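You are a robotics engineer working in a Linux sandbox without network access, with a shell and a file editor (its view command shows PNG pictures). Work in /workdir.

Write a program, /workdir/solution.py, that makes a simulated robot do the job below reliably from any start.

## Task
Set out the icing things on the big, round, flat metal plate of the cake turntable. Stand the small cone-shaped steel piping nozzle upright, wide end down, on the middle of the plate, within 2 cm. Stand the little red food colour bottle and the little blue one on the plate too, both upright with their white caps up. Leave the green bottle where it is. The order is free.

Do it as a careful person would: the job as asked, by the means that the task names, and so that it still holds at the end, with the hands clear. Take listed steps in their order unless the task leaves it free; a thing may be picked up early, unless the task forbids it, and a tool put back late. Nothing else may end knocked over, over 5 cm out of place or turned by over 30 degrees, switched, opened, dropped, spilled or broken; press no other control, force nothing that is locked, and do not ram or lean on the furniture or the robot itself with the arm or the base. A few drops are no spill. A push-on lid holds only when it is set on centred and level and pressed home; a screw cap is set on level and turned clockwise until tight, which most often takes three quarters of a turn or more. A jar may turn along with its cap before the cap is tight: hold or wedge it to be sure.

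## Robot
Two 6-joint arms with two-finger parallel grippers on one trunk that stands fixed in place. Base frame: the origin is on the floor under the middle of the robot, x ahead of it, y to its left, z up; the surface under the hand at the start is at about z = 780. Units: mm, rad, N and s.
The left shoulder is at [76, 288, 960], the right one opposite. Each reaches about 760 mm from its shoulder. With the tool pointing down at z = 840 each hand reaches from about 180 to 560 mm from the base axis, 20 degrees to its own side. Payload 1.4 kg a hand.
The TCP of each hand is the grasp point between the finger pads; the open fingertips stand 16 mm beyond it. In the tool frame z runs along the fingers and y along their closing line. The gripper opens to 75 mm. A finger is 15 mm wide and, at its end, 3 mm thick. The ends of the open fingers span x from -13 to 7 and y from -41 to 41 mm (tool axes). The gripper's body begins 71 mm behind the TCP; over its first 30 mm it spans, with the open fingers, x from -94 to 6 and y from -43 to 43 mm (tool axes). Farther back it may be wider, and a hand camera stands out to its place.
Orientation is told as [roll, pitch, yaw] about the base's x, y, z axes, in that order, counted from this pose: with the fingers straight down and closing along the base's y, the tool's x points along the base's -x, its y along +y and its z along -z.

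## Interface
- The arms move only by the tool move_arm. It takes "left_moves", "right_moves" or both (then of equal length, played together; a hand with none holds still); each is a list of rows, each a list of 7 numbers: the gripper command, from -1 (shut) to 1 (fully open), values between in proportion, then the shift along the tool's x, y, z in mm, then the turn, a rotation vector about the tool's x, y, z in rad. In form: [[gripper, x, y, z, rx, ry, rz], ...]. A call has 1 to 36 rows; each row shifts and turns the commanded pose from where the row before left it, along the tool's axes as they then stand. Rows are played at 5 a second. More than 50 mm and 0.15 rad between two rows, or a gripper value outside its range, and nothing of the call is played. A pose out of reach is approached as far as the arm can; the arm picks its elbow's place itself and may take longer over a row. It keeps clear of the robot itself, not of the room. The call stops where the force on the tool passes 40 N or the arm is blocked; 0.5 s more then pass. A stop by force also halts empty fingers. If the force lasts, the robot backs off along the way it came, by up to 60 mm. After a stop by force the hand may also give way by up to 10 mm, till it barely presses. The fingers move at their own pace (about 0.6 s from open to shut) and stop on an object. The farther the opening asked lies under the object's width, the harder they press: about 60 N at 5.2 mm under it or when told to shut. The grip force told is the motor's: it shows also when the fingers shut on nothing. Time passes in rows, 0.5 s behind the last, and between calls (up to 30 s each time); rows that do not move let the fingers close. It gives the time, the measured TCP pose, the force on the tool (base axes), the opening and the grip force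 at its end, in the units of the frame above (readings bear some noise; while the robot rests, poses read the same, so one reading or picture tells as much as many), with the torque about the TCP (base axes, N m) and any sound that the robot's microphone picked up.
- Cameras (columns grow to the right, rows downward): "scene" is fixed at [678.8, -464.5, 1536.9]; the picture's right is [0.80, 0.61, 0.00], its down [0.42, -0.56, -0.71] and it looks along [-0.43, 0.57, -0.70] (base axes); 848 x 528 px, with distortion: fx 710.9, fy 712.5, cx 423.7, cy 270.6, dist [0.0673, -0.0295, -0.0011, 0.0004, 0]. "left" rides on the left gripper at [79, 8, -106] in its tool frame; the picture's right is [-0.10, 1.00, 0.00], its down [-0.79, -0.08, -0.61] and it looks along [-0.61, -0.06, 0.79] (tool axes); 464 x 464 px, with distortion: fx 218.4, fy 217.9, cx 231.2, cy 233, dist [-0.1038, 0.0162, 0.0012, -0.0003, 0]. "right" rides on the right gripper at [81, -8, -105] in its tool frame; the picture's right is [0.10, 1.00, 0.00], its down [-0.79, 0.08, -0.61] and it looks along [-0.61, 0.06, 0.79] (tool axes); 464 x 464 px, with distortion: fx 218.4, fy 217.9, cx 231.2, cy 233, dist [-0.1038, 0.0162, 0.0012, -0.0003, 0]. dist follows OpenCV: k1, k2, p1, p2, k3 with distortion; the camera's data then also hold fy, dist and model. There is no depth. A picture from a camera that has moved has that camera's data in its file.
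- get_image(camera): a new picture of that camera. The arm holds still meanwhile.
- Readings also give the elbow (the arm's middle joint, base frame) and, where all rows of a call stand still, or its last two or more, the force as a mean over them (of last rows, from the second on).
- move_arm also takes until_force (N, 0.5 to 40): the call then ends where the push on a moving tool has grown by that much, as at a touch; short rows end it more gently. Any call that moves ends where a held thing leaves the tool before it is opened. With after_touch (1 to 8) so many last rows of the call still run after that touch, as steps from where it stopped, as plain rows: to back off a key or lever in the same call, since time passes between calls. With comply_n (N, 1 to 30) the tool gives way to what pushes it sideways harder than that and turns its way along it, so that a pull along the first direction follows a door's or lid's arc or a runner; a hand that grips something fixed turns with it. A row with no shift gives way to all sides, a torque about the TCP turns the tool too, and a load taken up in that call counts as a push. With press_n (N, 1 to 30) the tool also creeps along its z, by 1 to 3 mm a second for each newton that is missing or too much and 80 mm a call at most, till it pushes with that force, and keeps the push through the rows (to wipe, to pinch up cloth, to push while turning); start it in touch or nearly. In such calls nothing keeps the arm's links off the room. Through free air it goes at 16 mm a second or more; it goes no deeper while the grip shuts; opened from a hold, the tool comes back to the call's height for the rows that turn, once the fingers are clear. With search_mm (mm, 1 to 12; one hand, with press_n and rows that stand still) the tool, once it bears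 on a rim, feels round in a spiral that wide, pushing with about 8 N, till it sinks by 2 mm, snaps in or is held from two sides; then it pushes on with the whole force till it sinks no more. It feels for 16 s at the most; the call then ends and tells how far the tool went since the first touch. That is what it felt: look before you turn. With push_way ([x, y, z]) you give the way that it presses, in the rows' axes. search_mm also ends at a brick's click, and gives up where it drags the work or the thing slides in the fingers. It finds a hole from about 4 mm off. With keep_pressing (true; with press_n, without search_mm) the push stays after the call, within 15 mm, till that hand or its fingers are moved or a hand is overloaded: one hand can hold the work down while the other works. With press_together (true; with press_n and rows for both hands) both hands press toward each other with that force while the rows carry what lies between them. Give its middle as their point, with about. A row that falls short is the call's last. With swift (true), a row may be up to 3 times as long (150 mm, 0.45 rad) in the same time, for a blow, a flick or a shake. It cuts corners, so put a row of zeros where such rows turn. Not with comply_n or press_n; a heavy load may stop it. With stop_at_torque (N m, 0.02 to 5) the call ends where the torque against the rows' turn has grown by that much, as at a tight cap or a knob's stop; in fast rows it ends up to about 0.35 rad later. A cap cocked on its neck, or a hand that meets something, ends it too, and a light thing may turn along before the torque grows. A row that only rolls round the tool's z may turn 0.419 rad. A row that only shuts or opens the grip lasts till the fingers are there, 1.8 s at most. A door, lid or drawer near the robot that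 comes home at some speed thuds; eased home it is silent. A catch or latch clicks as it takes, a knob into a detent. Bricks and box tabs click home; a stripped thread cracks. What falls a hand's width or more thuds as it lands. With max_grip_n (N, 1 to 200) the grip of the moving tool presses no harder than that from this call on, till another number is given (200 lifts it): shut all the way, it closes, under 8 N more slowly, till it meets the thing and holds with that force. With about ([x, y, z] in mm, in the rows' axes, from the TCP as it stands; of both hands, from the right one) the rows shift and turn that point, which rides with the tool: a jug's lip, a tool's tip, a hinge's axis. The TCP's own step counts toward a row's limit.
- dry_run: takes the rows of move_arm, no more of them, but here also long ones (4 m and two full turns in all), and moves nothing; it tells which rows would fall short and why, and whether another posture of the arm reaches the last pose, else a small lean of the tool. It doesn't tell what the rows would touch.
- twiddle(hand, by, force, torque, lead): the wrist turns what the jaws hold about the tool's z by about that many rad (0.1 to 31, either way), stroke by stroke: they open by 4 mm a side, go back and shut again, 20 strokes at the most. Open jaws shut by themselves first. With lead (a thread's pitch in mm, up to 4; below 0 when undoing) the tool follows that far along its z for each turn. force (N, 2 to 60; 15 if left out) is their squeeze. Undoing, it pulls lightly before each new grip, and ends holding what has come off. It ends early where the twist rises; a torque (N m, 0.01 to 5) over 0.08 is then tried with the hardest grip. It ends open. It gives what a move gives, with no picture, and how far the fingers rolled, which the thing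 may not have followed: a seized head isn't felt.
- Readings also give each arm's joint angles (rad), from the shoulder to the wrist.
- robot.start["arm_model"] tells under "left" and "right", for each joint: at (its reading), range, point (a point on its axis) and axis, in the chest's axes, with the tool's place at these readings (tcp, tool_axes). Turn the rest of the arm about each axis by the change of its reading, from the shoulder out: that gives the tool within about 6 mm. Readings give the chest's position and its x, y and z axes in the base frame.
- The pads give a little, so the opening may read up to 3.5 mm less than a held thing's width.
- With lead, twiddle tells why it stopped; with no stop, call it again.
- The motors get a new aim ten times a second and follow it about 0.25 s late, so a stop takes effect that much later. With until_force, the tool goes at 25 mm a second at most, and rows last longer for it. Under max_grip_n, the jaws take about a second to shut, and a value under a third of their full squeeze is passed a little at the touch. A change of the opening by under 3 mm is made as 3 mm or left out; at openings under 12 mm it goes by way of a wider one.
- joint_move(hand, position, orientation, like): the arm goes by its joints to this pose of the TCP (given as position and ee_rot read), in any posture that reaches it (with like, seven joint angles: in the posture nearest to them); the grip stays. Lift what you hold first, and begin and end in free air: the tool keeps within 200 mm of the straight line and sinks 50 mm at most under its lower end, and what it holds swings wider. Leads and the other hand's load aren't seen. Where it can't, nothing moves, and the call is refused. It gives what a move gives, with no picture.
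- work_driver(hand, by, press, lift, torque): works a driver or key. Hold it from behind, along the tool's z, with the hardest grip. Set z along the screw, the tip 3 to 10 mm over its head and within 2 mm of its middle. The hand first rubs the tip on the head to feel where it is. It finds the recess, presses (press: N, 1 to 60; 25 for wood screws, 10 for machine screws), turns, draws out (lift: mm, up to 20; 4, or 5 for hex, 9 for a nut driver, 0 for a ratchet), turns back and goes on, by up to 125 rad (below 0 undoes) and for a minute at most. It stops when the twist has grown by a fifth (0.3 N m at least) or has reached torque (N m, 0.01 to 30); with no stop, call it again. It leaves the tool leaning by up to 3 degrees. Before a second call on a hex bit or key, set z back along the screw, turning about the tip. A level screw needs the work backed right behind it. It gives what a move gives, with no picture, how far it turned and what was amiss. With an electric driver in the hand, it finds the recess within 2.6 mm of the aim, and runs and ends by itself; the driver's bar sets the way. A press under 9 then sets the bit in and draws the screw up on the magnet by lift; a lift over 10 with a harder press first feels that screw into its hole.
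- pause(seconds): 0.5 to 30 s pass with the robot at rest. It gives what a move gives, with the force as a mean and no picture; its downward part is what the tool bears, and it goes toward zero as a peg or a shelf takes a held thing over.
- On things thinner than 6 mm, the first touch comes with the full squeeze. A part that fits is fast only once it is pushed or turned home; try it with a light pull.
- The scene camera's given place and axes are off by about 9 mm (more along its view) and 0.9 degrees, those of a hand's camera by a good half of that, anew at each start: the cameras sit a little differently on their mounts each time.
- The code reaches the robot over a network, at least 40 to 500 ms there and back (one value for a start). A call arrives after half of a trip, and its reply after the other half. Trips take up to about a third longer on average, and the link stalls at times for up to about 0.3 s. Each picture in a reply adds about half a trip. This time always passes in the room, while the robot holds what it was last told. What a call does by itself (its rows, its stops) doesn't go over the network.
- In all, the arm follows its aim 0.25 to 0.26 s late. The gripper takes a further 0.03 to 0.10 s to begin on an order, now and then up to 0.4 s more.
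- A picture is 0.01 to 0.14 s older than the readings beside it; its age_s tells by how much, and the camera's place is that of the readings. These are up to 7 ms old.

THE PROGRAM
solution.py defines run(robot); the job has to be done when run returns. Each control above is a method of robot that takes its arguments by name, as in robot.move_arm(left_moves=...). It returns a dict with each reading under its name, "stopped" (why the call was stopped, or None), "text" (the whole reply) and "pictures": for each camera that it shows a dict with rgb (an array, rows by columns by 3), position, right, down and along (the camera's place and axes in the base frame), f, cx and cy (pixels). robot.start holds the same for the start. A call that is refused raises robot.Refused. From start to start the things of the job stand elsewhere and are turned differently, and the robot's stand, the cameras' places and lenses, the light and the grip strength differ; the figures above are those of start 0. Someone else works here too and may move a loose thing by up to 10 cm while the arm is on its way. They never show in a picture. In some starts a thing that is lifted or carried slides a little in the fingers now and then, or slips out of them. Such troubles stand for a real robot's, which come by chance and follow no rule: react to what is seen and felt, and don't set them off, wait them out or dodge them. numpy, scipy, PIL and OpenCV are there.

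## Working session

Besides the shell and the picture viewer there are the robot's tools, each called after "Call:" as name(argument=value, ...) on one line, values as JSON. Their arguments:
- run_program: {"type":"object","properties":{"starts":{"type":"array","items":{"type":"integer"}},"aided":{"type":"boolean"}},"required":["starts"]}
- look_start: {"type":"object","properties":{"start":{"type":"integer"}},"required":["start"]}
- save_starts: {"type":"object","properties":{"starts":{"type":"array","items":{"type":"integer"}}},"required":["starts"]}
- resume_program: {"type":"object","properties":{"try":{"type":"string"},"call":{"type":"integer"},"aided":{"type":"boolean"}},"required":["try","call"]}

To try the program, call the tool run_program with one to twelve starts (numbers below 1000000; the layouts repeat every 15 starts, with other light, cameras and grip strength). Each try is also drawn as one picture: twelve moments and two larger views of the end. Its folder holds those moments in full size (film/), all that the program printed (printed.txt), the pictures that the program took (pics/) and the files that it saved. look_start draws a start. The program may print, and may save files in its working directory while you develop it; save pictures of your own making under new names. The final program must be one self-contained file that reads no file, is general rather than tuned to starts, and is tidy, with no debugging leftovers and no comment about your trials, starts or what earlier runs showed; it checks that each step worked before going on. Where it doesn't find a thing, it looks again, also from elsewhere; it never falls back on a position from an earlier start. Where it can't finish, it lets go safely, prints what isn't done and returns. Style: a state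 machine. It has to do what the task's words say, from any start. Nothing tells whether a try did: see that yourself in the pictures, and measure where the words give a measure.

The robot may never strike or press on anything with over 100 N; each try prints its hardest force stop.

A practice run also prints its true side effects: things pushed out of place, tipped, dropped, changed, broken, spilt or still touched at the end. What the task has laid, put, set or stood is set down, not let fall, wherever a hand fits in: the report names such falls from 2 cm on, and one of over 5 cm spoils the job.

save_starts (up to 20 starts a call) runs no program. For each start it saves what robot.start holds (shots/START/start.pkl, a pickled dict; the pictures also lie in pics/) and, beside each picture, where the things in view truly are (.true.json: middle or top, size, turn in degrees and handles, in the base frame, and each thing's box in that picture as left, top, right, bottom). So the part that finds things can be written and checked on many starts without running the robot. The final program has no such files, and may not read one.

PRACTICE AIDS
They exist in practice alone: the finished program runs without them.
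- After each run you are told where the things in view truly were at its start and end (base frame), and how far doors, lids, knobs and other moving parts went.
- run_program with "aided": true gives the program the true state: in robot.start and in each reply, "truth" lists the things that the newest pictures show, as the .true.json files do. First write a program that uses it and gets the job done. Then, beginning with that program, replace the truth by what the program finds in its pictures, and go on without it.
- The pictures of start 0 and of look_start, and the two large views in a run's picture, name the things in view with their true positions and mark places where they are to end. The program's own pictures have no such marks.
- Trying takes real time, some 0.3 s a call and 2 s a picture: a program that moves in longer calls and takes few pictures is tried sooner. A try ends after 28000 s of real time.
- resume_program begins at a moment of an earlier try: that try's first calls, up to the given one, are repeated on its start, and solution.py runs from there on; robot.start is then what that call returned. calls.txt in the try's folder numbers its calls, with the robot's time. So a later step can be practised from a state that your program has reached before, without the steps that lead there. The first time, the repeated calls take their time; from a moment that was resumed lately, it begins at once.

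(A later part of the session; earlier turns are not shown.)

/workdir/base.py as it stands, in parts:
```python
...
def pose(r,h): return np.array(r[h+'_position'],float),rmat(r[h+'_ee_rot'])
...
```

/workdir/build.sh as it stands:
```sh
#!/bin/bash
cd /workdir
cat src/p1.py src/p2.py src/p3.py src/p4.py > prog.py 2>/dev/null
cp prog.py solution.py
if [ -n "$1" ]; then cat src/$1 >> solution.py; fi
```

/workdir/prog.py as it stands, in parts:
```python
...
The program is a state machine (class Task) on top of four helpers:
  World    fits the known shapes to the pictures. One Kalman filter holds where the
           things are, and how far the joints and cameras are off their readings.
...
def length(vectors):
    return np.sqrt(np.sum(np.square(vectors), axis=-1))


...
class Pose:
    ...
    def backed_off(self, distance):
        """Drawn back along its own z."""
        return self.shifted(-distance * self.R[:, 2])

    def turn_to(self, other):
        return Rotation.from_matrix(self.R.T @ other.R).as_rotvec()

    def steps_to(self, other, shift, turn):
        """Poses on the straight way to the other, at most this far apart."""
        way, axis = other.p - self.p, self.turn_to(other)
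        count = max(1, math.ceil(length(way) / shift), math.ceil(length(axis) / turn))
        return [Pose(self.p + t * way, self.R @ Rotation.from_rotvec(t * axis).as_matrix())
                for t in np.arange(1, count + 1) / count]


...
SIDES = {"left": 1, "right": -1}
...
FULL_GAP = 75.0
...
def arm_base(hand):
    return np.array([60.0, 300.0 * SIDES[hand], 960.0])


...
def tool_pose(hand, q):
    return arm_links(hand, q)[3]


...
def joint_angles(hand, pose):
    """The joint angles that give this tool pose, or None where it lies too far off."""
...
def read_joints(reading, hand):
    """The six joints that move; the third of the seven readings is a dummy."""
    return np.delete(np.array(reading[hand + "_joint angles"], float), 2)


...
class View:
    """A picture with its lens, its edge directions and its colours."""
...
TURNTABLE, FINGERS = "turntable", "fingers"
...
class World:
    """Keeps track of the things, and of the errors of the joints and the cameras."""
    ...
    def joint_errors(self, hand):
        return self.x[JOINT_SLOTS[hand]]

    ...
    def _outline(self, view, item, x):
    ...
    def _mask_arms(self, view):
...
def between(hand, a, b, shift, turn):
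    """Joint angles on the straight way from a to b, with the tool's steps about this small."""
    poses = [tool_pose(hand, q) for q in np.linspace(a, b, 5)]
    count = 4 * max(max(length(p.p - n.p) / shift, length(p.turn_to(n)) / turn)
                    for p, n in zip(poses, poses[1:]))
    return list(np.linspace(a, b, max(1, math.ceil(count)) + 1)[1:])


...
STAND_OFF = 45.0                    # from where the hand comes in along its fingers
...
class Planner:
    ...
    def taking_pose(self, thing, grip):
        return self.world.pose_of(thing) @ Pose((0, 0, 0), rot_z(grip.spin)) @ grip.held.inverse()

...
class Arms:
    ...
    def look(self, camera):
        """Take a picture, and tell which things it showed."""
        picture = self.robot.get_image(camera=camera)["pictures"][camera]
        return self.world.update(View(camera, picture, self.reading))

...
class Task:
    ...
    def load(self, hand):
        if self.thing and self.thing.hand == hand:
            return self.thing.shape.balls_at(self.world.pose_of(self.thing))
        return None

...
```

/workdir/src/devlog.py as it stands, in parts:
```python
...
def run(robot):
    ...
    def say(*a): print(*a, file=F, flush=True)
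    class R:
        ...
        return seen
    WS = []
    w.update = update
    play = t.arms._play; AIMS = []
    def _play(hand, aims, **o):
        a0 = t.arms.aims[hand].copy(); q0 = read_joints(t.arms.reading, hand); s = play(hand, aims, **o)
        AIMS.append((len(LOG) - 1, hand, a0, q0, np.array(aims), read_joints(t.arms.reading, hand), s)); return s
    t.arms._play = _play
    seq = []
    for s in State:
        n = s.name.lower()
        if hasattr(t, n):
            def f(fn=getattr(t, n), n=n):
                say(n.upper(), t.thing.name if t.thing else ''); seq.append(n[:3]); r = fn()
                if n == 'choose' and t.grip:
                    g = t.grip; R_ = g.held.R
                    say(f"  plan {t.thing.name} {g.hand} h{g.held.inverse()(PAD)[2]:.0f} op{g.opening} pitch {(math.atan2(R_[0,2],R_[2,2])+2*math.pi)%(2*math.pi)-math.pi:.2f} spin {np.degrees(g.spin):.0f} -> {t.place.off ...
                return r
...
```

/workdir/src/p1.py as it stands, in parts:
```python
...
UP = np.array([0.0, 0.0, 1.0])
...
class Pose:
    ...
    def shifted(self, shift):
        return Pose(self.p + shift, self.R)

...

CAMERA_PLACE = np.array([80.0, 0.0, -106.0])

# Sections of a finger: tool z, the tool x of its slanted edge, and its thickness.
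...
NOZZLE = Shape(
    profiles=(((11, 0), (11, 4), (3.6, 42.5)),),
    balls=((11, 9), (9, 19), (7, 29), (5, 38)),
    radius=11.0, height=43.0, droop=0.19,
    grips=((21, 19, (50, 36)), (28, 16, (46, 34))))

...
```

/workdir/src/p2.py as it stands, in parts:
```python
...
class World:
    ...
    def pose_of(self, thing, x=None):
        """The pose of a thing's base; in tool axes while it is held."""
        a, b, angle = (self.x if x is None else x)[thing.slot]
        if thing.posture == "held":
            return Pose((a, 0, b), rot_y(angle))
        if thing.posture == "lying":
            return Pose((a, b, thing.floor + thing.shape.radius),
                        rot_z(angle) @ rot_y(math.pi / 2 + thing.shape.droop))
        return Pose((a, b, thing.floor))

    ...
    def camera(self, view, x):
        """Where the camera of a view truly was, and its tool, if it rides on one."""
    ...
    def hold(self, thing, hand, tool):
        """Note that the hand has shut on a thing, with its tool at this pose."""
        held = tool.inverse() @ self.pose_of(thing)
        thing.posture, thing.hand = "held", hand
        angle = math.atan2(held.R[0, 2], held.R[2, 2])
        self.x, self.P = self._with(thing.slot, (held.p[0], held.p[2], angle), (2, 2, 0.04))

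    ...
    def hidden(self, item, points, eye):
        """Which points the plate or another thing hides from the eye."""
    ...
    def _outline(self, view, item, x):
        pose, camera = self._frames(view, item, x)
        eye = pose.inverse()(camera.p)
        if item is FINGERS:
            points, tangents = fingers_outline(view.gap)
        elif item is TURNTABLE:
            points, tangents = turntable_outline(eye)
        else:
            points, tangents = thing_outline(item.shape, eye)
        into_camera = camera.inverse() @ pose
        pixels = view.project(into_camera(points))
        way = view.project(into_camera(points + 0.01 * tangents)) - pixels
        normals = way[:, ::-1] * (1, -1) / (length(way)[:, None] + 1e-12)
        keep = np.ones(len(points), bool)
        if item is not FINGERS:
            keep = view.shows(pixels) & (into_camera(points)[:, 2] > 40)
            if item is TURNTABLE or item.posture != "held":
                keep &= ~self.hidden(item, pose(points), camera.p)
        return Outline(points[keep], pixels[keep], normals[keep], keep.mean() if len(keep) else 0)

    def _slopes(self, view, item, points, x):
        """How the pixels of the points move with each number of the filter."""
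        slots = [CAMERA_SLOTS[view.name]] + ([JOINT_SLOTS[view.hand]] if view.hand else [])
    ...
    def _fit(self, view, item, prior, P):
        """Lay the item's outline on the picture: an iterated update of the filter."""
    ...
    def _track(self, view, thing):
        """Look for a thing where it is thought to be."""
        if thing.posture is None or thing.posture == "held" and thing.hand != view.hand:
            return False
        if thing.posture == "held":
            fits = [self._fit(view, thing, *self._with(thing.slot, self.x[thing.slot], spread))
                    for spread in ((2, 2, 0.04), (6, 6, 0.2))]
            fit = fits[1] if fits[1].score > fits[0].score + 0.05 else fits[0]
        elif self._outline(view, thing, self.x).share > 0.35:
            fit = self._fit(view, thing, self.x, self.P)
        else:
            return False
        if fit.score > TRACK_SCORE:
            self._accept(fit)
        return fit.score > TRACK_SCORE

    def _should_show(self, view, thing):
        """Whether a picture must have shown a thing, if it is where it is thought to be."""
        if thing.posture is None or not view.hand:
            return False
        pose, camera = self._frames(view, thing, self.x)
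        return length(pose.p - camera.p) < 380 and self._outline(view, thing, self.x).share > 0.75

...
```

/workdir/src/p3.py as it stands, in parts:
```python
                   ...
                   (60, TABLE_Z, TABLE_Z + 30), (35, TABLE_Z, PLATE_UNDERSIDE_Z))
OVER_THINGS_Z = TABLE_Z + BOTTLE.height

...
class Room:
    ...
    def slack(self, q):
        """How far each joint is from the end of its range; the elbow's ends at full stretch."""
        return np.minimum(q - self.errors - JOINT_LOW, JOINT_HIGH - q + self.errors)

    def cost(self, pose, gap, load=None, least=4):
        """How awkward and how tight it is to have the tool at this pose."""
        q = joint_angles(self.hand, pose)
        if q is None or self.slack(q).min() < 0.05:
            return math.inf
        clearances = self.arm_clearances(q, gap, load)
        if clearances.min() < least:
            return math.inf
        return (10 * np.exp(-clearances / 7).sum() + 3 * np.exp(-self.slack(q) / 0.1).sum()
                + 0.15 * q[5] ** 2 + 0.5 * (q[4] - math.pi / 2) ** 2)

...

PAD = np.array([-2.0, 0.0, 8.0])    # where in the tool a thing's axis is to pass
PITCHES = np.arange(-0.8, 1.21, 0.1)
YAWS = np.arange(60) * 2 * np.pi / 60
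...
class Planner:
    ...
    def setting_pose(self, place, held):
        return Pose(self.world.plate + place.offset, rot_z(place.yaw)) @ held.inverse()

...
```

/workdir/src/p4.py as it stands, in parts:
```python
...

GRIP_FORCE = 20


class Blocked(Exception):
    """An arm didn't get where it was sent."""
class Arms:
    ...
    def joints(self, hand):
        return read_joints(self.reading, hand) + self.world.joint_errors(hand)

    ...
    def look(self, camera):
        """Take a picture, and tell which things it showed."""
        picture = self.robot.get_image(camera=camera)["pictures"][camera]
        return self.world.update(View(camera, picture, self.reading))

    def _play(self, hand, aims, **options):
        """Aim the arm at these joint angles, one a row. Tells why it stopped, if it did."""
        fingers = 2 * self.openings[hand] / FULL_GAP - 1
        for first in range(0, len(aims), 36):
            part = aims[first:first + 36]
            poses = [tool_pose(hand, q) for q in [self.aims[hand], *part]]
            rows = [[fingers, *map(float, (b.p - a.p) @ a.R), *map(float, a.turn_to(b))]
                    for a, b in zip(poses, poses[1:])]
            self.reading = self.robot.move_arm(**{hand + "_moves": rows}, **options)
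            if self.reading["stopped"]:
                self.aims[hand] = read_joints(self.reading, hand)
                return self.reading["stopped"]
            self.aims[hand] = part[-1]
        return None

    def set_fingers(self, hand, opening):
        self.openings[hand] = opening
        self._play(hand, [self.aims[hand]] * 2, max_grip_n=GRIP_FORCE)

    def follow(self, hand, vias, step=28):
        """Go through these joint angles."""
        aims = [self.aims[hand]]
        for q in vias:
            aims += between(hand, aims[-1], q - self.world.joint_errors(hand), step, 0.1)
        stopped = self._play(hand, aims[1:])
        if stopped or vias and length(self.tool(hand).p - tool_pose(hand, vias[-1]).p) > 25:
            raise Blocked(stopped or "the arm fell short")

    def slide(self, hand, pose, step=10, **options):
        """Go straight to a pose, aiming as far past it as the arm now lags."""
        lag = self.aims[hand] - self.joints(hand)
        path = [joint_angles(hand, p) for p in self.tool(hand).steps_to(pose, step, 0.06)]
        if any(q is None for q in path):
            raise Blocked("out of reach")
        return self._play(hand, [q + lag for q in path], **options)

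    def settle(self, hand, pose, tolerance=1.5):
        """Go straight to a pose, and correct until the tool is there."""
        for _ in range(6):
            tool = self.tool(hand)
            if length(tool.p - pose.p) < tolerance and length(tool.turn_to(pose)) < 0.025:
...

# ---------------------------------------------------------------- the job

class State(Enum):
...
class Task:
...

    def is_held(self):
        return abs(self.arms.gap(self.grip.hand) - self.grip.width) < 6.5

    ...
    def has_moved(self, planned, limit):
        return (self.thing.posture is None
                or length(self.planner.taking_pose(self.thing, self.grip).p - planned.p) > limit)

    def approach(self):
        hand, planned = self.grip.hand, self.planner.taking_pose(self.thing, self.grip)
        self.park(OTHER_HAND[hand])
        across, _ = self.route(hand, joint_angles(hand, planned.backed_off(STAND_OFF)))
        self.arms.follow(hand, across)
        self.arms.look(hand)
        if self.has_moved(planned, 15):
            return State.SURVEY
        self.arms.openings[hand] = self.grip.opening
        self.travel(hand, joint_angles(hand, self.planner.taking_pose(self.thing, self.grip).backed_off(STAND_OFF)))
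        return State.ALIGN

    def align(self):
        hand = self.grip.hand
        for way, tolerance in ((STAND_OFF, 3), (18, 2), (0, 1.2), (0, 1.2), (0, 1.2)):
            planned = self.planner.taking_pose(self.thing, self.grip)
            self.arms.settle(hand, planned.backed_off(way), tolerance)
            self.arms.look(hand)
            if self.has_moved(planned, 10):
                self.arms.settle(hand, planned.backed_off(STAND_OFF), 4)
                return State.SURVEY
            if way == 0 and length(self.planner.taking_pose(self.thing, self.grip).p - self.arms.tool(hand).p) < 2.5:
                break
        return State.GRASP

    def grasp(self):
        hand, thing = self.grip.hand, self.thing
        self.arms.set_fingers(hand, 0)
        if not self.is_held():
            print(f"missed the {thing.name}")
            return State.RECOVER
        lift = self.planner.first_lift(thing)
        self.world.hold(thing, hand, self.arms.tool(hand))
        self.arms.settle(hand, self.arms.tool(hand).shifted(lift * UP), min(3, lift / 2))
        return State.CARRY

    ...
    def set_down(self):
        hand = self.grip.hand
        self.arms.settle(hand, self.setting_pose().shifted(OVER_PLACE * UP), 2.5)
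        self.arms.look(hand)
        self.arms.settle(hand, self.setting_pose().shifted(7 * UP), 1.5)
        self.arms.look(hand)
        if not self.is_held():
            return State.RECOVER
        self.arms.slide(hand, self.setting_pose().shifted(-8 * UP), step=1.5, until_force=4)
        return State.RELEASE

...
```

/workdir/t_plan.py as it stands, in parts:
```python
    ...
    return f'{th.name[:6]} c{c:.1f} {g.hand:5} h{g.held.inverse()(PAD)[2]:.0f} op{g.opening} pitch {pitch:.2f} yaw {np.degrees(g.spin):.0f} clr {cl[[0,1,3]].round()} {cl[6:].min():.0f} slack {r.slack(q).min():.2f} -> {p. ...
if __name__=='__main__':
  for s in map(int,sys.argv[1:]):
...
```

Call:
run_program(starts=[3,8], aided=true)

```text
start 3: the program ran to its end; ended at 116 s after 112 calls; force stops 0; side effects: none; picture: runs/007_start3/film.png
truly, at the start (base frame, mm): piping nozzle middle [452.0, -61.0, 801.0], turned -49.0 degrees; cake turntable plate top top [597.0, 100.0, 874.0], turned 90.0 degrees; food colour bottle middle [343.0, -1.0, 817.0], turned 108.0 degrees; food colour bottle middle [546.0, -125.0, 817.0], turned -7.0 degrees; cake turntable plate middle [597.0, 100.0, 868.0], turned to -0.0 degrees (shut 0.0, open 360.0); cake turntable middle [597.0, 100.0, 820.0], turned -90.0 degrees; oil dish middle [420.0, -460.0, 798.0], turned 90.0 degrees
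truly, at the end (base frame, mm): piping nozzle middle [452.0, -61.0, 801.0], turned -49.0 degrees; cake turntable plate top top [597.0, 100.0, 874.0], turned 90.0 degrees; food colour bottle middle [343.0, -1.0, 817.0], turned 108.0 degrees; food colour bottle middle [546.0, -125.0, 817.0], turned -7.0 degrees; cake turntable plate middle [597.0, 100.0, 868.0], turned to -0.0 degrees (shut 0.0, open 360.0); cake turntable middle [597.0, 100.0, 820.0], turned -90.0 degrees; oil dish middle [420.0, -460.0, 798.0], turned 90.0 degrees; dumpling wrapper press lever middle [691.0, 500.0, 948.0], turned to 100.0 degrees (shut 0.0, open 100.0); sponge cake middle [820.0, 450.0, 802.0]; dumpling wrapper press middle [545.0, 500.0, 808.0], turned -90.0 degrees; small baking tin middle [640.0, -460.0, 787.0], turned 90.0 degrees; block of tofu middle [970.0, 270.0, 804.0]; lid middle [897.0, -50.0, 950.0], turned 90.0 degrees; small plate middle [970.0, 270.0, 794.0], turned 90.0 degrees; chocolate sauce bottle middle [897.0, -50.0, 859.0], turned 90.0 degrees; food colour bottle middle [777.0, -140.0, 817.0], turned 90.0 degrees
truly, parts that move: cake turntable plate turns from 0 (shut) to 360 (open) degrees: -0 at the start, -0 to -0 on the way, -0 at the end; dumpling wrapper press lever turns from 0 (shut) to 100 (open) degrees: 100 at the start, 100 to 100 on the way, 100 at the end

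start 8: the program ran to its end; ended at 107 s after 112 calls; force stops 0; side effects: none; picture: runs/007_start8/film.png
truly, at the start (base frame, mm): piping nozzle middle [499.0, -31.0, 801.0], turned 7.0 degrees; cake turntable plate top top [643.0, 100.0, 874.0], turned 90.0 degrees; food colour bottle middle [439.0, -146.0, 817.0], turned 174.0 degrees; food colour bottle middle [632.0, -161.0, 817.0], turned -107.0 degrees; table drawer nine middle [553.0, 447.0, 671.0], slid to 0.0 (shut 0.0, open 270.0); dumpling wrapper press middle [595.0, 500.0, 808.0], turned -90.0 degrees; cake turntable plate middle [643.0, 100.0, 868.0], turned to -0.0 degrees (shut 0.0, open 360.0); cake turntable middle [643.0, 100.0, 820.0], turned -90.0 degrees; table drawer eight middle [553.0, 40.0, 671.0], slid to 0.0 (shut 0.0, open 270.0); dumpling wrapper press lever middle [741.0, 500.0, 948.0], turned to 100.0 degrees (shut 0.0, open 100.0)
truly, at the end (base frame, mm): piping nozzle middle [499.0, -31.0, 801.0], turned 7.0 degrees; cake turntable plate top top [643.0, 100.0, 874.0], turned 90.0 degrees; food colour bottle middle [439.0, -146.0, 817.0], turned 174.0 degrees; food colour bottle middle [632.0, -161.0, 817.0], turned -107.0 degrees; cake turntable plate middle [643.0, 100.0, 868.0], turned to -0.0 degrees (shut 0.0, open 360.0); cake turntable middle [643.0, 100.0, 820.0], turned -90.0 degrees; oil dish middle [470.0, -460.0, 798.0], turned 90.0 degrees; dumpling wrapper press lever middle [741.0, 500.0, 948.0], turned to 100.0 degrees (shut 0.0, open 100.0); dumpling wrapper press middle [595.0, 500.0, 808.0], turned -90.0 degrees; sponge cake middle [870.0, 450.0, 802.0]; small baking tin middle [690.0, -460.0, 787.0], turned 90.0 degrees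; lid middle [943.0, -50.0, 950.0], turned 90.0 degrees; chocolate sauce bottle middle [943.0, -50.0, 859.0], turned 90.0 degrees; food colour bottle middle [823.0, -140.0, 817.0], turned 90.0 degrees; block of tofu middle [1020.0, 270.0, 804.0]; small plate middle [1020.0, 270.0, 794.0], turned 90.0 degrees
truly, parts that move: table drawer nine slides from 0 (shut) to 270 (open) mm: 0 at the start, 0 to 0 on the way, 0 at the end; cake turntable plate turns from 0 (shut) to 360 (open) degrees: -0 at the start, -0 to -0 on the way, -0 at the end; table drawer eight slides from 0 (shut) to 270 (open) mm: 0 at the start, 0 to 0 on the way, 0 at the end; dumpling wrapper press lever turns from 0 (shut) to 100 (open) degrees: 100 at the start, 100 to 100 on the way, 100 at the end; table drawer seven slides from 0 (shut) to 270 (open) mm: 0 at the start, 0 to 0 on the way, 0 at the end
```

```bash
cd /workdir && python3 - <<'E'
import pickle,numpy as np,cv2
from prog import *
W,Hh=1500,130
img=np.full((Hh*7,W,3),255,np.uint8)
cols={(3,'left'):(0,0,255),(3,'right'):(0,160,0),(8,'left'):(255,0,0),(8,'right'):(0,160,200)}
for s in (3,8):
    base,log=pickle.load(open(f'runs/007_start{s}/log.pkl','rb'))
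    for h in SIDES:
        lag=np.array([l[1][h][0]-l[1][h][1] for l in log])*1000
        aim=np.array([l[1][h][0]-base[h] for l in log])*1000
        dz=np.array([tool_pose(h,l[1][h][0]).p-tool_pose(h,l[1][h][1]).p for l in log])
        for j in range(7):
            y=lag[:,j] if j<6 else dz[:,2]*2
            pts=np.int32(np.c_[np.arange(len(y))*13+20,j*Hh+Hh/2-y*2.2])
            cv2.polylines(img,[pts],False,cols[s,h],1,cv2.LINE_AA)
            cv2.line(img,(0,j*Hh+Hh//2),(W,j*Hh+Hh//2),(0,0,0)); 
            for k in (-22,22): cv2.line(img,(0,j*Hh+Hh//2+k),(W,j*Hh+Hh//2+k),(220,220,220))
            cv2.putText(img,f'J{j+1}' if j<6 else 'z (5mm)',(2,j*Hh+15),0,.5,(0,0,0))
for k,l in enumerate(log):
    if l[0] in('step40','step-40','ramp60/3','ramp0/3','ramp60/12','ramp-60/3','ax0 3','ax0 15','ax0 -15','ax1 15','ax2 15','ax2 -15'): 
        cv2.line(img,(k*13+20,0),(k*13+20,Hh*7),(200,200,200)); cv2.putText(img,l[0],(k*13+20,10+(k%3)*10),0,.35,(0,0,0))
cv2.imwrite('v/fric.png',img)
E
```

```text
(no output)
```

View /workdir/v/fric.png

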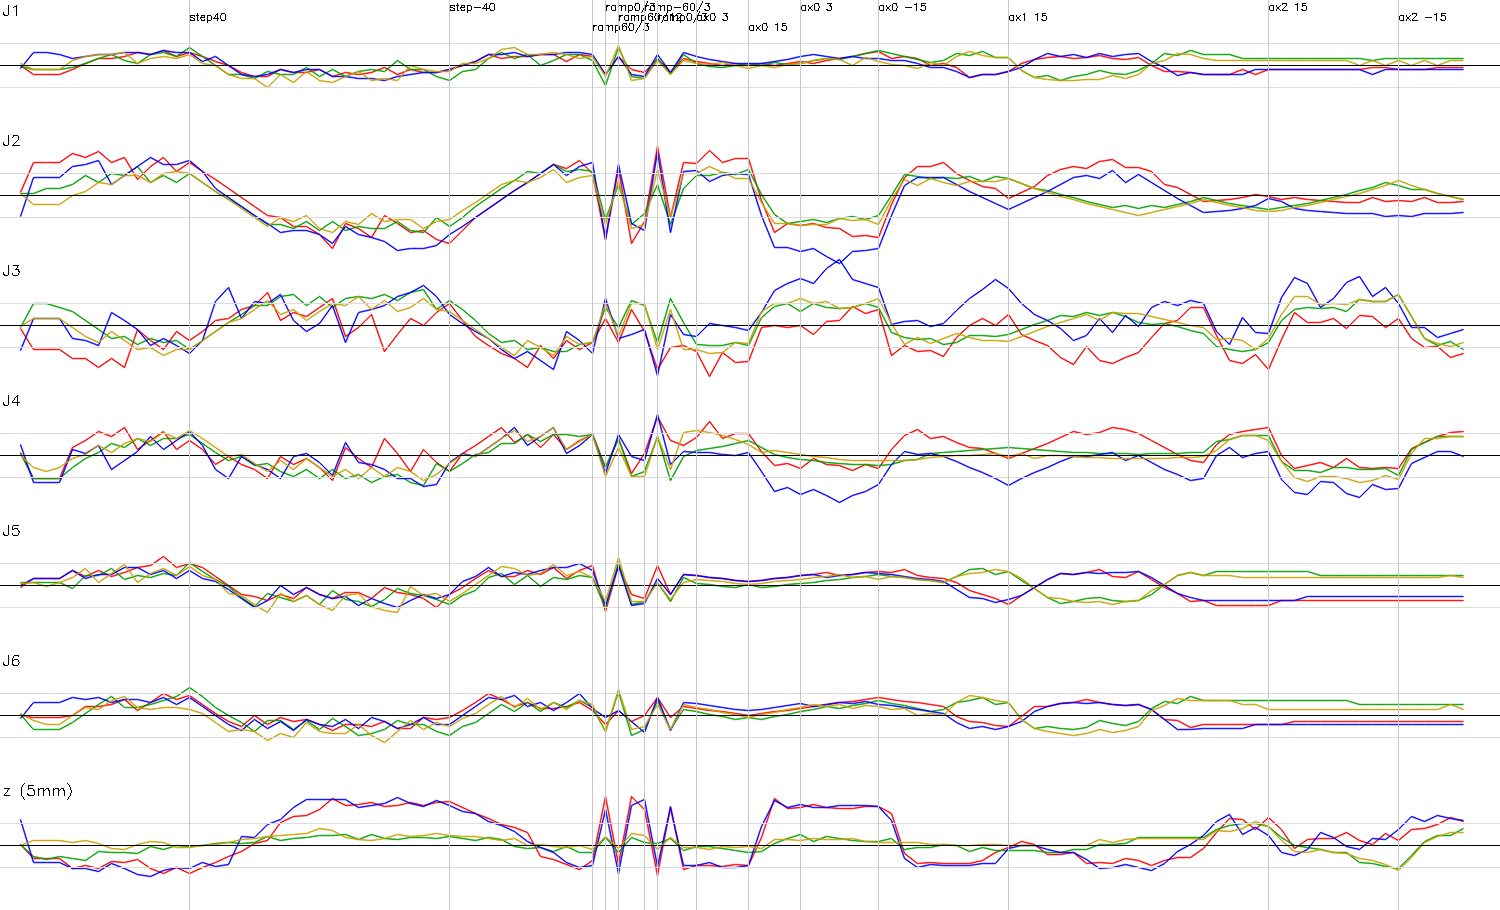

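```bash
cd /workdir && python3 - <<'E'
p=open('src/p4.py').read()
old=p[p.index('    def _play(self'):p.index('# ---------------------------------------------------------------- the job')]
new='''    def _play(self, hand, aims, **options):
        """Aim the arm at these joint angles, one a row. Tells why it stopped, if it did."""
        fingers = 2 * self.openings[hand] / FULL_GAP - 1
        for first in range(0, len(aims), 36):
            part = aims[first:first + 36]
            poses = [tool_pose(hand, q) for q in [self.aims[hand], *part]]
            rows = [[fingers, *map(float, (b.p - a.p) @ a.R), *map(float, a.turn_to(b))]
                    for a, b in zip(poses, poses[1:])]
            self.reading = self.robot.move_arm(**{hand + "_moves": rows}, **options)
            if self.reading["stopped"]:
                self.aims[hand] = read_joints(self.reading, hand)
                return self.reading["stopped"]
            self.aims[hand] = part[-1]
        return None

    def _run(self, hand, path, **options):
        """Run through true joint angles, aiming each joint as far ahead as its friction holds it back."""
        aims, last = [self.aims[hand]], read_joints(self.reading, hand)
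        lead = aims[0] - last
        for q in path - self.world.joint_errors(hand):
            reach = length((tool_pose(hand, q).p - arm_base(hand))[:2])
            friction = FRICTION + FRICTION_BY_REACH * reach
            way = np.sign(q - last) * (np.abs(q - last) > 0.002)
            lead = np.where(way, way * np.clip(way * lead, friction, 2.5 * friction), lead)
            last = np.where(way, q, last)
            aims += between(hand, aims[-1], q + lead, 45, 0.14)
        return self._play(hand, aims[1:], **options)

    def set_fingers(self, hand, opening):
        self.openings[hand] = opening
        self._play(hand, [self.aims[hand]] * 2, max_grip_n=GRIP_FORCE)

    def follow(self, hand, vias, step=28):
        """Go through these joint angles."""
        path = [self.joints(hand)]
        for q in vias:
            path += between(hand, path[-1], q, step, 0.1)
        stopped = self._run(hand, np.array(path))
        if stopped or length(self.tool(hand).p - tool_pose(hand, path[-1]).p) > 25:
            raise Blocked(stopped or "the arm fell short")

    def slide(self, hand, pose, step=8, **options):
        """Go straight to a pose. Tells why the arm stopped, if it did."""
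        path = [joint_angles(hand, p) for p in self.tool(hand).steps_to(pose, step, 0.06)]
        if any(q is None for q in path):
            raise Blocked("out of reach")
        return self._run(hand, np.array(path), **options)

    def miss(self, hand, pose):
        """How far the tool is from a pose; height counts half."""
        tool = self.tool(hand)
        return max(length((tool.p - pose.p) * (1, 1, 0.5)), 50 * length(tool.turn_to(pose)))

    def settle(self, hand, pose, tolerance):
        """Go straight to a pose, and correct until the tool is there."""
        for _ in range(6):
            if self.miss(hand, pose) < tolerance:
                return
            stopped = self.slide(hand, pose)
            if stopped:
                raise Blocked(stopped)
        if self.miss(hand, pose) > tolerance + 5:
            raise Blocked("the arm fell short")


'''
p=p.replace(old,new)
p=p.replace('''GRIP_FORCE = 20
''','''GRIP_FORCE = 20
FRICTION = np.array([4, 0, 8, 7, 6, 6]) * 1e-3
FRICTION_BY_REACH = np.array([0, 0.026, 0, 0, 0, 0]) * 1e-3
''')
p=p.replace('''        if self.has_moved(planned, 15):
            return State.SURVEY
''','''        if self.has_moved(planned, 15):
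            self.watch(hand)
            return State.SURVEY
''')
p=p.replace('''                self.arms.settle(hand, planned.backed_off(STAND_OFF), 4)
                return State.SURVEY''','''                self.arms.settle(hand, planned.backed_off(STAND_OFF), 4)
                self.watch(hand)
                return State.SURVEY''')
p=p.replace('''    def is_held(self):''','''    def watch(self, hand):
        """Look again until the thing is seen to stay where it is."""
        for _ in range(4):
            if self.thing not in self.arms.look(hand) or self.thing.sightings > 1:
                return

    def is_held(self):''')
p=p.replace("((STAND_OFF, 3), (18, 2), (0, 1.2), (0, 1.2), (0, 1.2))","((STAND_OFF, 3), (18, 2.5), (0, 1.6), (0, 1.6), (0, 1.6))")
p=p.replace("length(self.planner.taking_pose(self.thing, self.grip).p - self.arms.tool(hand).p) < 2.5","self.arms.miss(hand, self.planner.taking_pose(self.thing, self.grip)) < 2.5")
p=p.replace("min(3, lift / 2))","min(3, lift / 3))")
open('src/p4.py','w').write(p)
p=open('src/devlog.py').read()
p=p.replace('''    seq = []
''','''    run_ = t.arms._run
    def _run_(hand, path, **o):
        s = run_(hand, path, **o); say(f"       miss {t.arms.tool(hand).p - tool_pose(hand, path[-1]).p} lag {np.round((t.arms.aims[hand]-read_joints(t.arms.reading, hand))*1000)}"); return s
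    t.arms._run = _run_
    seq = []
''')
open('src/devlog.py','w').write(p)
E
./build.sh devlog.py; python3 -c "import solution"
```

```text
(no output)
```

Call:
run_program(starts=[3], aided=true)

```text
start 3: the program ran to its end; ended at 38 s after 21 calls; force stops 0; side effects: piping nozzle is still touched; picture: runs/008_start3/film.png
truly, at the start (base frame, mm): piping nozzle middle [452.0, -61.0, 801.0], turned -49.0 degrees; cake turntable plate top top [597.0, 100.0, 874.0], turned 90.0 degrees; food colour bottle middle [343.0, -1.0, 817.0], turned 108.0 degrees; food colour bottle middle [546.0, -125.0, 817.0], turned -7.0 degrees; cake turntable plate middle [597.0, 100.0, 868.0], turned to -0.0 degrees (shut 0.0, open 360.0); cake turntable middle [597.0, 100.0, 820.0], turned -90.0 degrees; oil dish middle [420.0, -460.0, 798.0], turned 90.0 degrees
truly, at the end (base frame, mm): piping nozzle middle [269.0, 403.0, 1000.0], turned -18.0 degrees; cake turntable plate top top [597.0, 100.0, 874.0], turned 90.0 degrees; food colour bottle middle [343.0, -1.0, 817.0], turned 108.0 degrees; food colour bottle middle [546.0, -125.0, 817.0], turned -7.0 degrees; oil dish middle [420.0, -460.0, 798.0], turned 90.0 degrees; dumpling wrapper press middle [545.0, 500.0, 808.0], turned -90.0 degrees; small baking tin middle [640.0, -460.0, 787.0], turned 90.0 degrees
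truly, parts that move: cake turntable plate turns from 0 (shut) to 360 (open) degrees: -0 at the start, -0 to -0 on the way, -0 at the end; dumpling wrapper press lever turns from 0 (shut) to 100 (open) degrees: 100 at the start, 100 to 100 on the way, 100 at the end
SET_DOWN: out of reach
not done: the piping nozzle doesn't stand in its place
not done: the red bottle doesn't stand in its place
not done: the blue bottle doesn't stand in its place
states 9 calls 22 pics 11 real 91
```

```bash
cd /workdir && cut -c1-330 runs/008_start3/dev.txt | tail -n +4; ls runs/008_start3/pics
```

```text
SURVEY 
CHOOSE 
  plan piping nozzle left h28 op46 pitch 0.60 spin 306 -> [0. 0. 0.] yaw 336
APPROACH piping nozzle
  #1 t7 r rows13 g1.00  pos[ 290.8 -403.2 1011.1] F[ 3.6 -2.3  3.6] gap75.1 gf0.0  
       miss [ 0.6  1.4 -0.5] lag [-14.  -4.   4.  -2. -13. -14.]
  #2 t10 l rows14 g1.00  pos[434.1 -35.6 889.7] F[ 0.9 -0.5  1.9] gap75.1 gf0.0  
       miss [ 1.  -1.4  2. ] lag [ 3. 16. -8. -1. -7. -5.]
  #3 LOOK left 0.1s [0.87, 0.89, 0.69, 0.87, 0.79, 0.77] plate[601.4  99.9] err[ 4.4 -0.1] | red+4 st [345.9   1.5   0. ] err[2.9 2.5 0. ] tilt0 | blu+3 st [ 547.5 -126.     0. ] err[ 1.5 -1.   0. ] tilt0 | gre+1 st [ 778.6 -143.5    0. ] err[ 1.6 -3.5  0. ] tilt0 | pip+3 st [454.5 -60.    0. ] err[2.5 1.  0.5] tilt0
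  #4 t13 l rows6 g0.23  pos[432.  -41.1 849.7] F[-1.2  1.9  2. ] gap46.1 gf0.0  
       miss [-1.7  0.2 -2.7] lag [ 2. 11.  3. -4.  3.  1.]
ALIGN piping nozzle
  #5 LOOK left 0.1s [0.86, 0.91, 0.72, 0.82, 0.72] plate[601.2  99.8] err[ 4.2 -0.2] | red+5 st [346.1   1.1   0. ] err[3.1 2.1 0. ] tilt0 | gre+2 st [ 779.1 -144.3    0. ] err[ 2.1 -4.3  0. ] tilt0 | pip+4 st [454.3 -60.2   0. ] err[2.3 0.8 0.5] tilt0
  #6 t15 l rows4 g0.23  pos[441.7 -51.9 828.5] F[-2.4  2.5  0.6] gap46.1 gf0.0  
       miss [-0.4  1.1 -1.5] lag [  6.  10.  -5. -14.   8.   8.]
  #7 LOOK left 0.1s [0.98, 0.68, 0.82, 0.75] plate[601.1  99.7] err[ 4.1 -0.3] | red+6 st [346.1   1.    0. ] err[3.1 2.  0. ] tilt0 | gre+3 st [ 779.3 -144.5    0. ] err[ 2.3 -4.5  0. ] tilt0 | pip+5 st [454.3 -60.1   0. ] err[2.3 0.9 0.5] tilt0
  #8 t16 l rows3 g0.23  pos[449.3 -62.4 813.8] F[-7.8  6.6  1.2] gap46.1 gf0.1  
       miss [ 1.2 -0.3 -0.8] lag [  6.   9.  -3. -12.   5.   3.]
  #9 LOOK left 0.1s [0.73, 0.77, 0.66] plate[601.   99.8] err[ 4.  -0.2] | gre+4 st [ 779.  -144.2    0. ] err[ 2.  -4.2  0. ] tilt0 | pip+6 st [454.3 -60.    0. ] err[2.3 1.  0.5] tilt0
GRASP piping nozzle
  #10 t20 l rows2 g-1.00 {'max_grip_n': 20} pos[452.2 -65.  815.1] F[-0.8  0.8  1.5] gap11.5 gf17.3  
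  #11 t21 l rows2 g-1.00  pos[450.3 -63.3 824.6] F[ 0.9  0.1 -2.5] gap11.5 gf16.7  
       miss [-2.2  1.9 -4.9] lag [  4. -23.  -6.  -3.   1.   3.]
  #12 t22 l rows1 g-1.00  pos[453.6 -66.  833.1] F[-1.2  1.2 -2.2] gap11.5 gf16.3  
       miss [ 1.4 -1.7  4.3] lag [  4. -17.  -2.  -7.   3.   3.]
  #13 t23 l rows1 g-1.00  pos[451.9 -65.9 830.6] F[ 4.9 -2.8  2.1] gap11.5 gf16.7  
       miss [-0.2 -0.6  1.6] lag [ 2. 18.  6. -5.  3.  3.]
CARRY piping nozzle
  #14 LOOK left 0.1s [0.93, 0.78, 0.85] plate[601.2  99.7] err[ 4.2 -0.3] | gre+5 st [ 778.9 -144.1    0. ] err[ 1.9 -4.1  0. ] tilt0 | pip+7 he [  22.    24.6 -145.6] err[2.2 1.3 1.1] tilt1
  #15 t28 l rows19 g-1.00  pos[604.3  92.3 968.9] F[-3.   1.4 -2.1] gap11.5 gf17.0  
       miss [-0.   1.  -4.5] lag [ -2.  14. -21.  14.   6.   4.]
  #16 LOOK left 0.1s [0.64, 0.88, 0.82, 0.89] plate[600.8  99.9] err[ 3.8 -0.1] | blu+4 st [ 547.2 -125.9    0. ] err[ 1.2 -0.9  0. ] tilt0 | gre+6 st [ 778.6 -143.7    0. ] err[ 1.6 -3.7  0. ] tilt0 | pip+8 he [  22.4   23.  -147.3] err[0.3 0.6 2.3] tilt2
SET_DOWN piping nozzle
  #17 t30 l rows6 g-1.00  pos[609.4  95.  925.6] F[ 1.1 -0.5  0.5] gap11.5 gf17.1  
       miss [ 2.2 -0.   1. ] lag [ -3.   7.  10. -10.   6.  -3.]
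  #18 LOOK left 0.1s [0.66, 0.68, 0.69, 0.88] plate[600.6 100. ] err[ 3.6 -0. ] | blu+5 st [ 547.1 -125.9    0. ] err[ 1.1 -0.9  0. ] tilt0 | gre+7 st [ 778.5 -143.6    0. ] err[ 1.5 -3.6  0. ] tilt0 | pip+9 he [  23.8   18.3 -148.5] err[-3.1  3.1  5.9] tilt2
  #19 t32 l rows3 g-1.00  pos[611.9  94.4 908.6] F[-9.8  3.  -0.6] gap11.5 gf17.2  
       miss [0.9 0.9 0.8] lag [ -2.   3.  21. -10.   3.   0.]
  #20 LOOK left 0.1s [0.67, 0.87, 0.72, 0.81] plate[600.6 100. ] err[ 3.6 -0. ] | blu+6 st [ 547.1 -125.9    0. ] err[ 1.1 -0.9  0. ] tilt0 | gre+8 st [ 778.5 -143.6    0. ] err[ 1.5 -3.6  0. ] tilt0 | pip+10 he [  25.9   19.4 -152.3] err[-5.6  3.3  4.3] tilt3
RECOVER piping nozzle
FINISH piping nozzle
  #21 t38 l rows24 g-1.00  pos[ 275.8  398.5 1008.6] F[3.4 1.4 1.9] gap11.5 gf16.7  
       miss [-3.7 -2.1 -3. ] lag [ -8.   0.  -4.  14. -11.  -9.]
000_left.json
000_left.png
000_right.json
000_right.png
000_scene.json
000_scene.png
004_left.json
004_left.png
007_left.json
007_left.png
009_left.json
009_left.png
011_left.json
011_left.png
017_left.json
017_left.png
020_left.json
020_left.png
022_left.json
022_left.png
024_left.json
024_left.png
```

```bash
cd /workdir && cat > over.py <<'E'
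import sys,pickle,cv2
from prog import *
def load(run):
    D=pickle.load(open(f'runs/{run}/log.pkl','rb')); return D
def views(D):
    L=D['log']; out=[]; k=0
    for i,(tag,ws,_) in D['worlds']:
        if i==0: name=('scene','left','right')[k]; k+=1; pic=L[0][2]['pictures'][name]; r=L[0][2]
        else:
            name=L[i][1]['camera']; pic=L[i][2]['pictures'][name]
            r=[l[2] for l in L[:i] if l[0]!='get_image' and 'left_position' in l[2]][-1]
        out.append((i,name,pic,r,ws,L[i][2].get('truth')))
    return out
def world_at(D,ws):
    w=World(D['log'][0][2]); w.x,w.P=ws[0].copy(),ws[1].copy(); w.plate_known=True
    for th,s in zip(w.things,ws[2]): th.posture,th.floor,th.hand,th.sightings=s
    return w
def draw(w,v,pic,scale,crop=None,gamma=.75):
    im=np.uint8(255*(np.asarray(pic['rgb'])[...,::-1]/255.)**gamma); x0,y0,x1,y1=crop or (0,0,*v.size)
    im=cv2.resize(im[y0:y1,x0:x1],None,fx=scale,fy=scale,interpolation=cv2.INTER_CUBIC)
    w._mask_arms(v)
    for it in [TURNTABLE]+([FINGERS] if v.hand else [])+[t for t in w.things if t.posture and (t.posture!='held' or t.hand==v.hand)]:
        for u in w._outline(v,it,w.x).pixels:
            cv2.circle(im,tuple(int(a) for a in np.round((u-[x0,y0]+.5)*scale-.5)),1,(0,255,0) if it is not FINGERS else (255,255,0),-1)
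    return im[::-1,::-1].copy() if v.hand else im
if __name__=='__main__':
    D=load(sys.argv[1]); want=[int(a) for a in sys.argv[2].split(',')]; scale=float(sys.argv[3]); cols=int(sys.argv[4]); crop=tuple(map(int,sys.argv[5].split(','))) if len(sys.argv)>5 else None
    ims=[]
    for i,name,pic,r,ws,_ in views(D):
        if i in want:
            im=draw(world_at(D,ws),View(name,pic,r),pic,scale,crop); cv2.putText(im,f'#{i}',(3,14),0,.5,(0,0,255),1); ims.append(im)
    h=max(i.shape[0] for i in ims);w=max(i.shape[1] for i in ims); S=np.zeros(((len(ims)+cols-1)//cols*h,cols*w,3),np.uint8)
    for k,i in enumerate(ims): S[k//cols*h:k//cols*h+i.shape[0],k%cols*w:k%cols*w+i.shape[1]]=i
    cv2.imwrite('v/o.png',S)
E
python3 over.py 008_start3 9,14,16,18,20,7 3.5 3 160,130,300,290; cp v/o.png v/o1.png; python3 over.py 008_start3 16,20 1.6 2
```

```text
(no output)
```

View /workdir/v/o1.png

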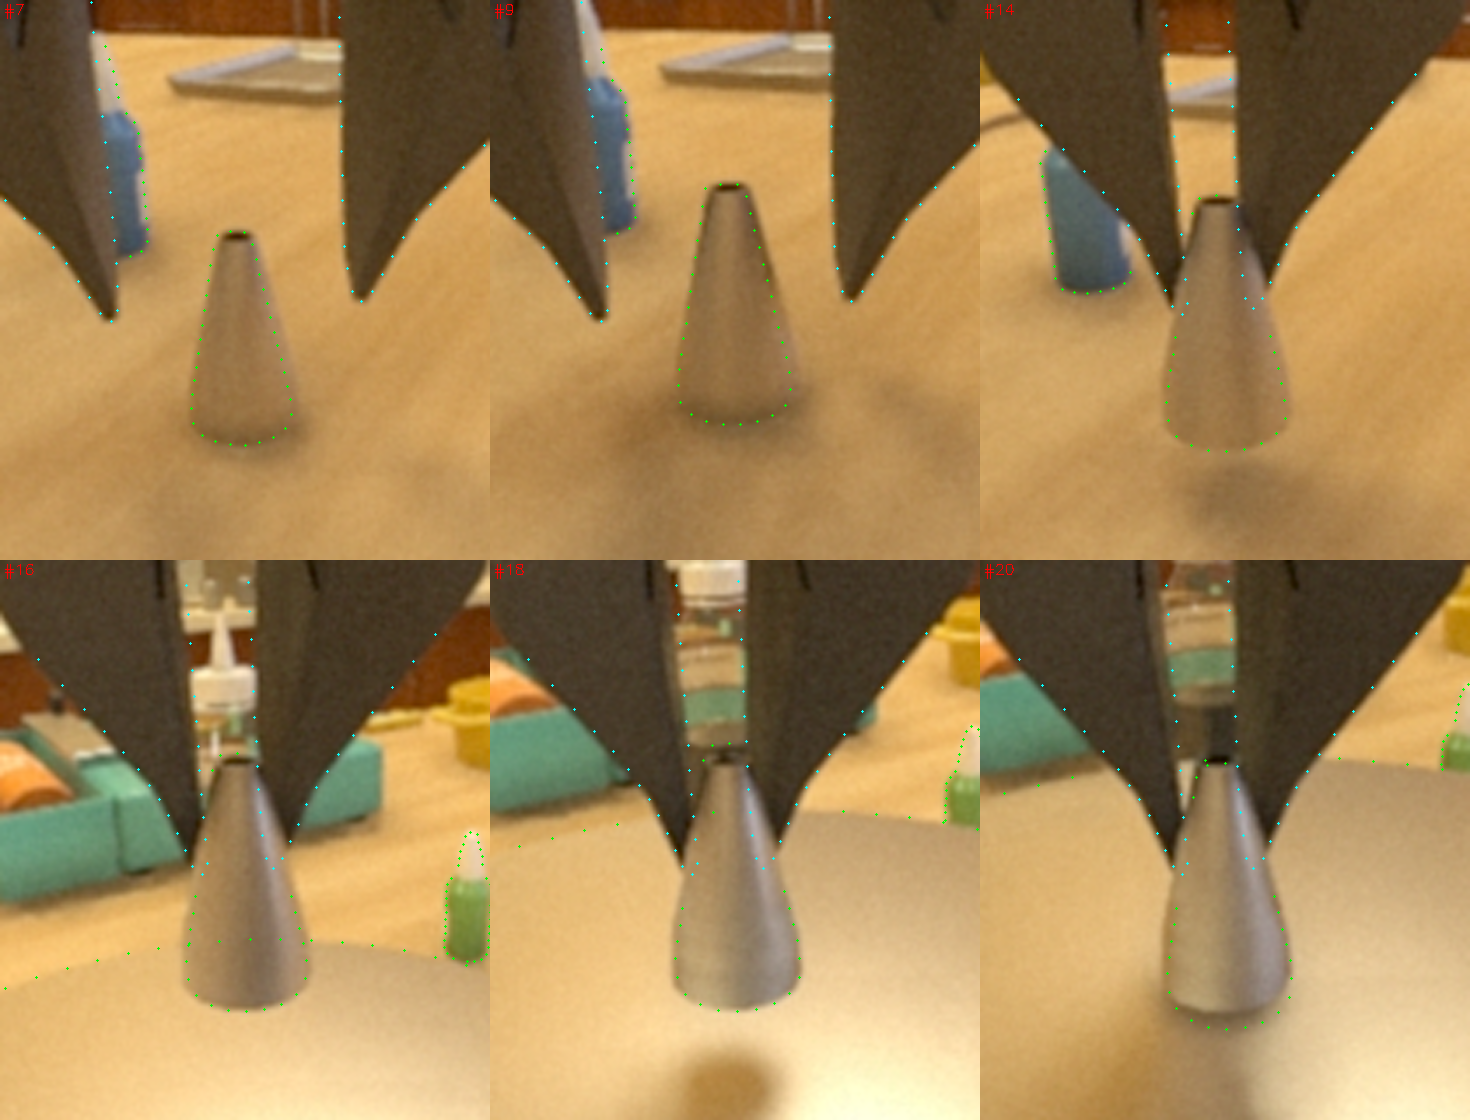

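View /workdir/v/o.png

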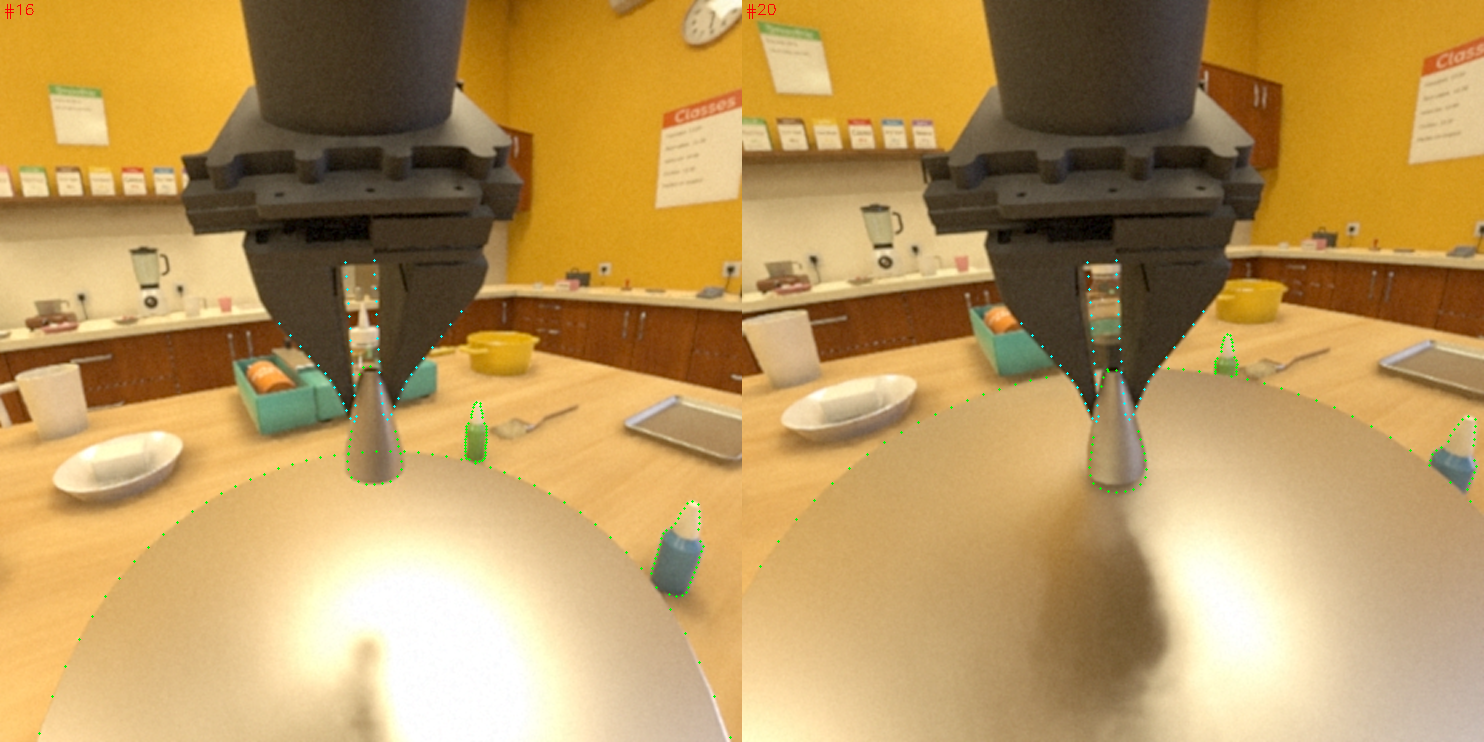

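```bash
cd /workdir && python3 - <<'E'
p=open('src/p2.py').read()
old=p[p.index('        if thing.posture == "held":\n            fits = [self._fit'):p.index('        elif self._outline(view, thing, self.x).share > 0.35')]
p=p.replace(old,'''        if thing.posture == "held":
            fit, slid = self._fit(view, thing, self.x, self.P), self._fit(view, thing, self.x, self._loosened(thing))
            if slid.score > fit.score + 0.12:
                fit = slid
''')
p=p.replace('''    def _should_show(''','''    def _loosened(self, thing):
        """The filter's spread if a held thing has slid, or has swung round the pads."""
        pose = self.pose_of(thing)
        along, arm = pose.R[:, 2], pose.p - PAD
        ways = np.array([(6 * along[0], 6 * along[2], 0), (1.5 * along[2], -1.5 * along[0], 0),
                         (0.15 * arm[2], -0.15 * arm[0], 0.15)])
        P = self.P.copy()
        P[thing.slot, thing.slot] += ways.T @ ways
        return P

    def _should_show(''')
p=p.replace("(held.p[0], held.p[2], angle), (2, 2, 0.04))","(held.p[0], held.p[2], angle), (1, 1, 0.02))")
p=p.replace('''            if item is TURNTABLE or item.posture != "held":
                keep &= ~self.hidden(item, pose(points), camera.p)
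''','''            if item is TURNTABLE or item.posture != "held":
                keep &= ~self.hidden(item, pose(points), camera.p)
            else:
                x, y, _ = self.pose_of(item, x)(points).T
                keep |= (x > 4) | (np.abs(y) < view.gap / 2 - 1)
''')
open('src/p2.py','w').write(p)
p=open('src/p3.py').read()
p=p.replace('''PAD = np.array([-2.0, 0.0, 8.0])    # where in the tool a thing's axis is to pass
''','')
p=p.replace('''        return (10 * np.exp(-clearances / 7).sum() + 3 * np.exp(-self.slack(q) / 0.1).sum()
''','''        tightness = np.exp(-clearances / 7)
        return (3 * tightness[0] + 10 * tightness[1:].sum() + 3 * np.exp(-self.slack(q) / WANTED_SLACK).sum()
''')
p=p.replace('''OVER_THINGS_Z =''','''WANTED_SLACK = np.array([0.1, 0.1, 0.25, 0.1, 0.1, 0.1])
OVER_THINGS_Z =''')
open('src/p3.py','w').write(p)
p=open('src/p1.py').read()
p=p.replace('''CAMERA_PLACE = np.array([80.0, 0.0, -106.0])
''','''CAMERA_PLACE = np.array([80.0, 0.0, -106.0])    # in tool axes
PAD = np.array([-2.0, 0.0, 8.0])                # where a gripped thing's axis is to pass
''')
p=p.replace("profiles=(((11, 0), (11, 4), (3.6, 42.5)),),","profiles=(((11.8, 0), (11.8, 4), (3.8, 42.5)),),").replace("radius=11.0, height=43.0","radius=11.8, height=43.0")
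p=p.replace("grips=((21, 19, (50, 36)), (28, 16, (46, 34))))","grips=((20, 16, (50, 36)), (27, 13, (46, 34))))")
open('src/p1.py','w').write(p)
p=open('src/p4.py').read()
p=p.replace('''        self.arms.settle(hand, self.setting_pose().shifted(7 * UP), 1.5)
        self.arms.look(hand)
''','''        self.arms.settle(hand, self.setting_pose().shifted(9 * UP), 2)
''')
p=p.replace("shifted(-8 * UP), step=1.5, until_force=4)","shifted(-14 * UP), step=2, until_force=3)")
open('src/p4.py','w').write(p)
E
./build.sh devlog.py; python3 -c "import solution"
```

```text
(no output)
```

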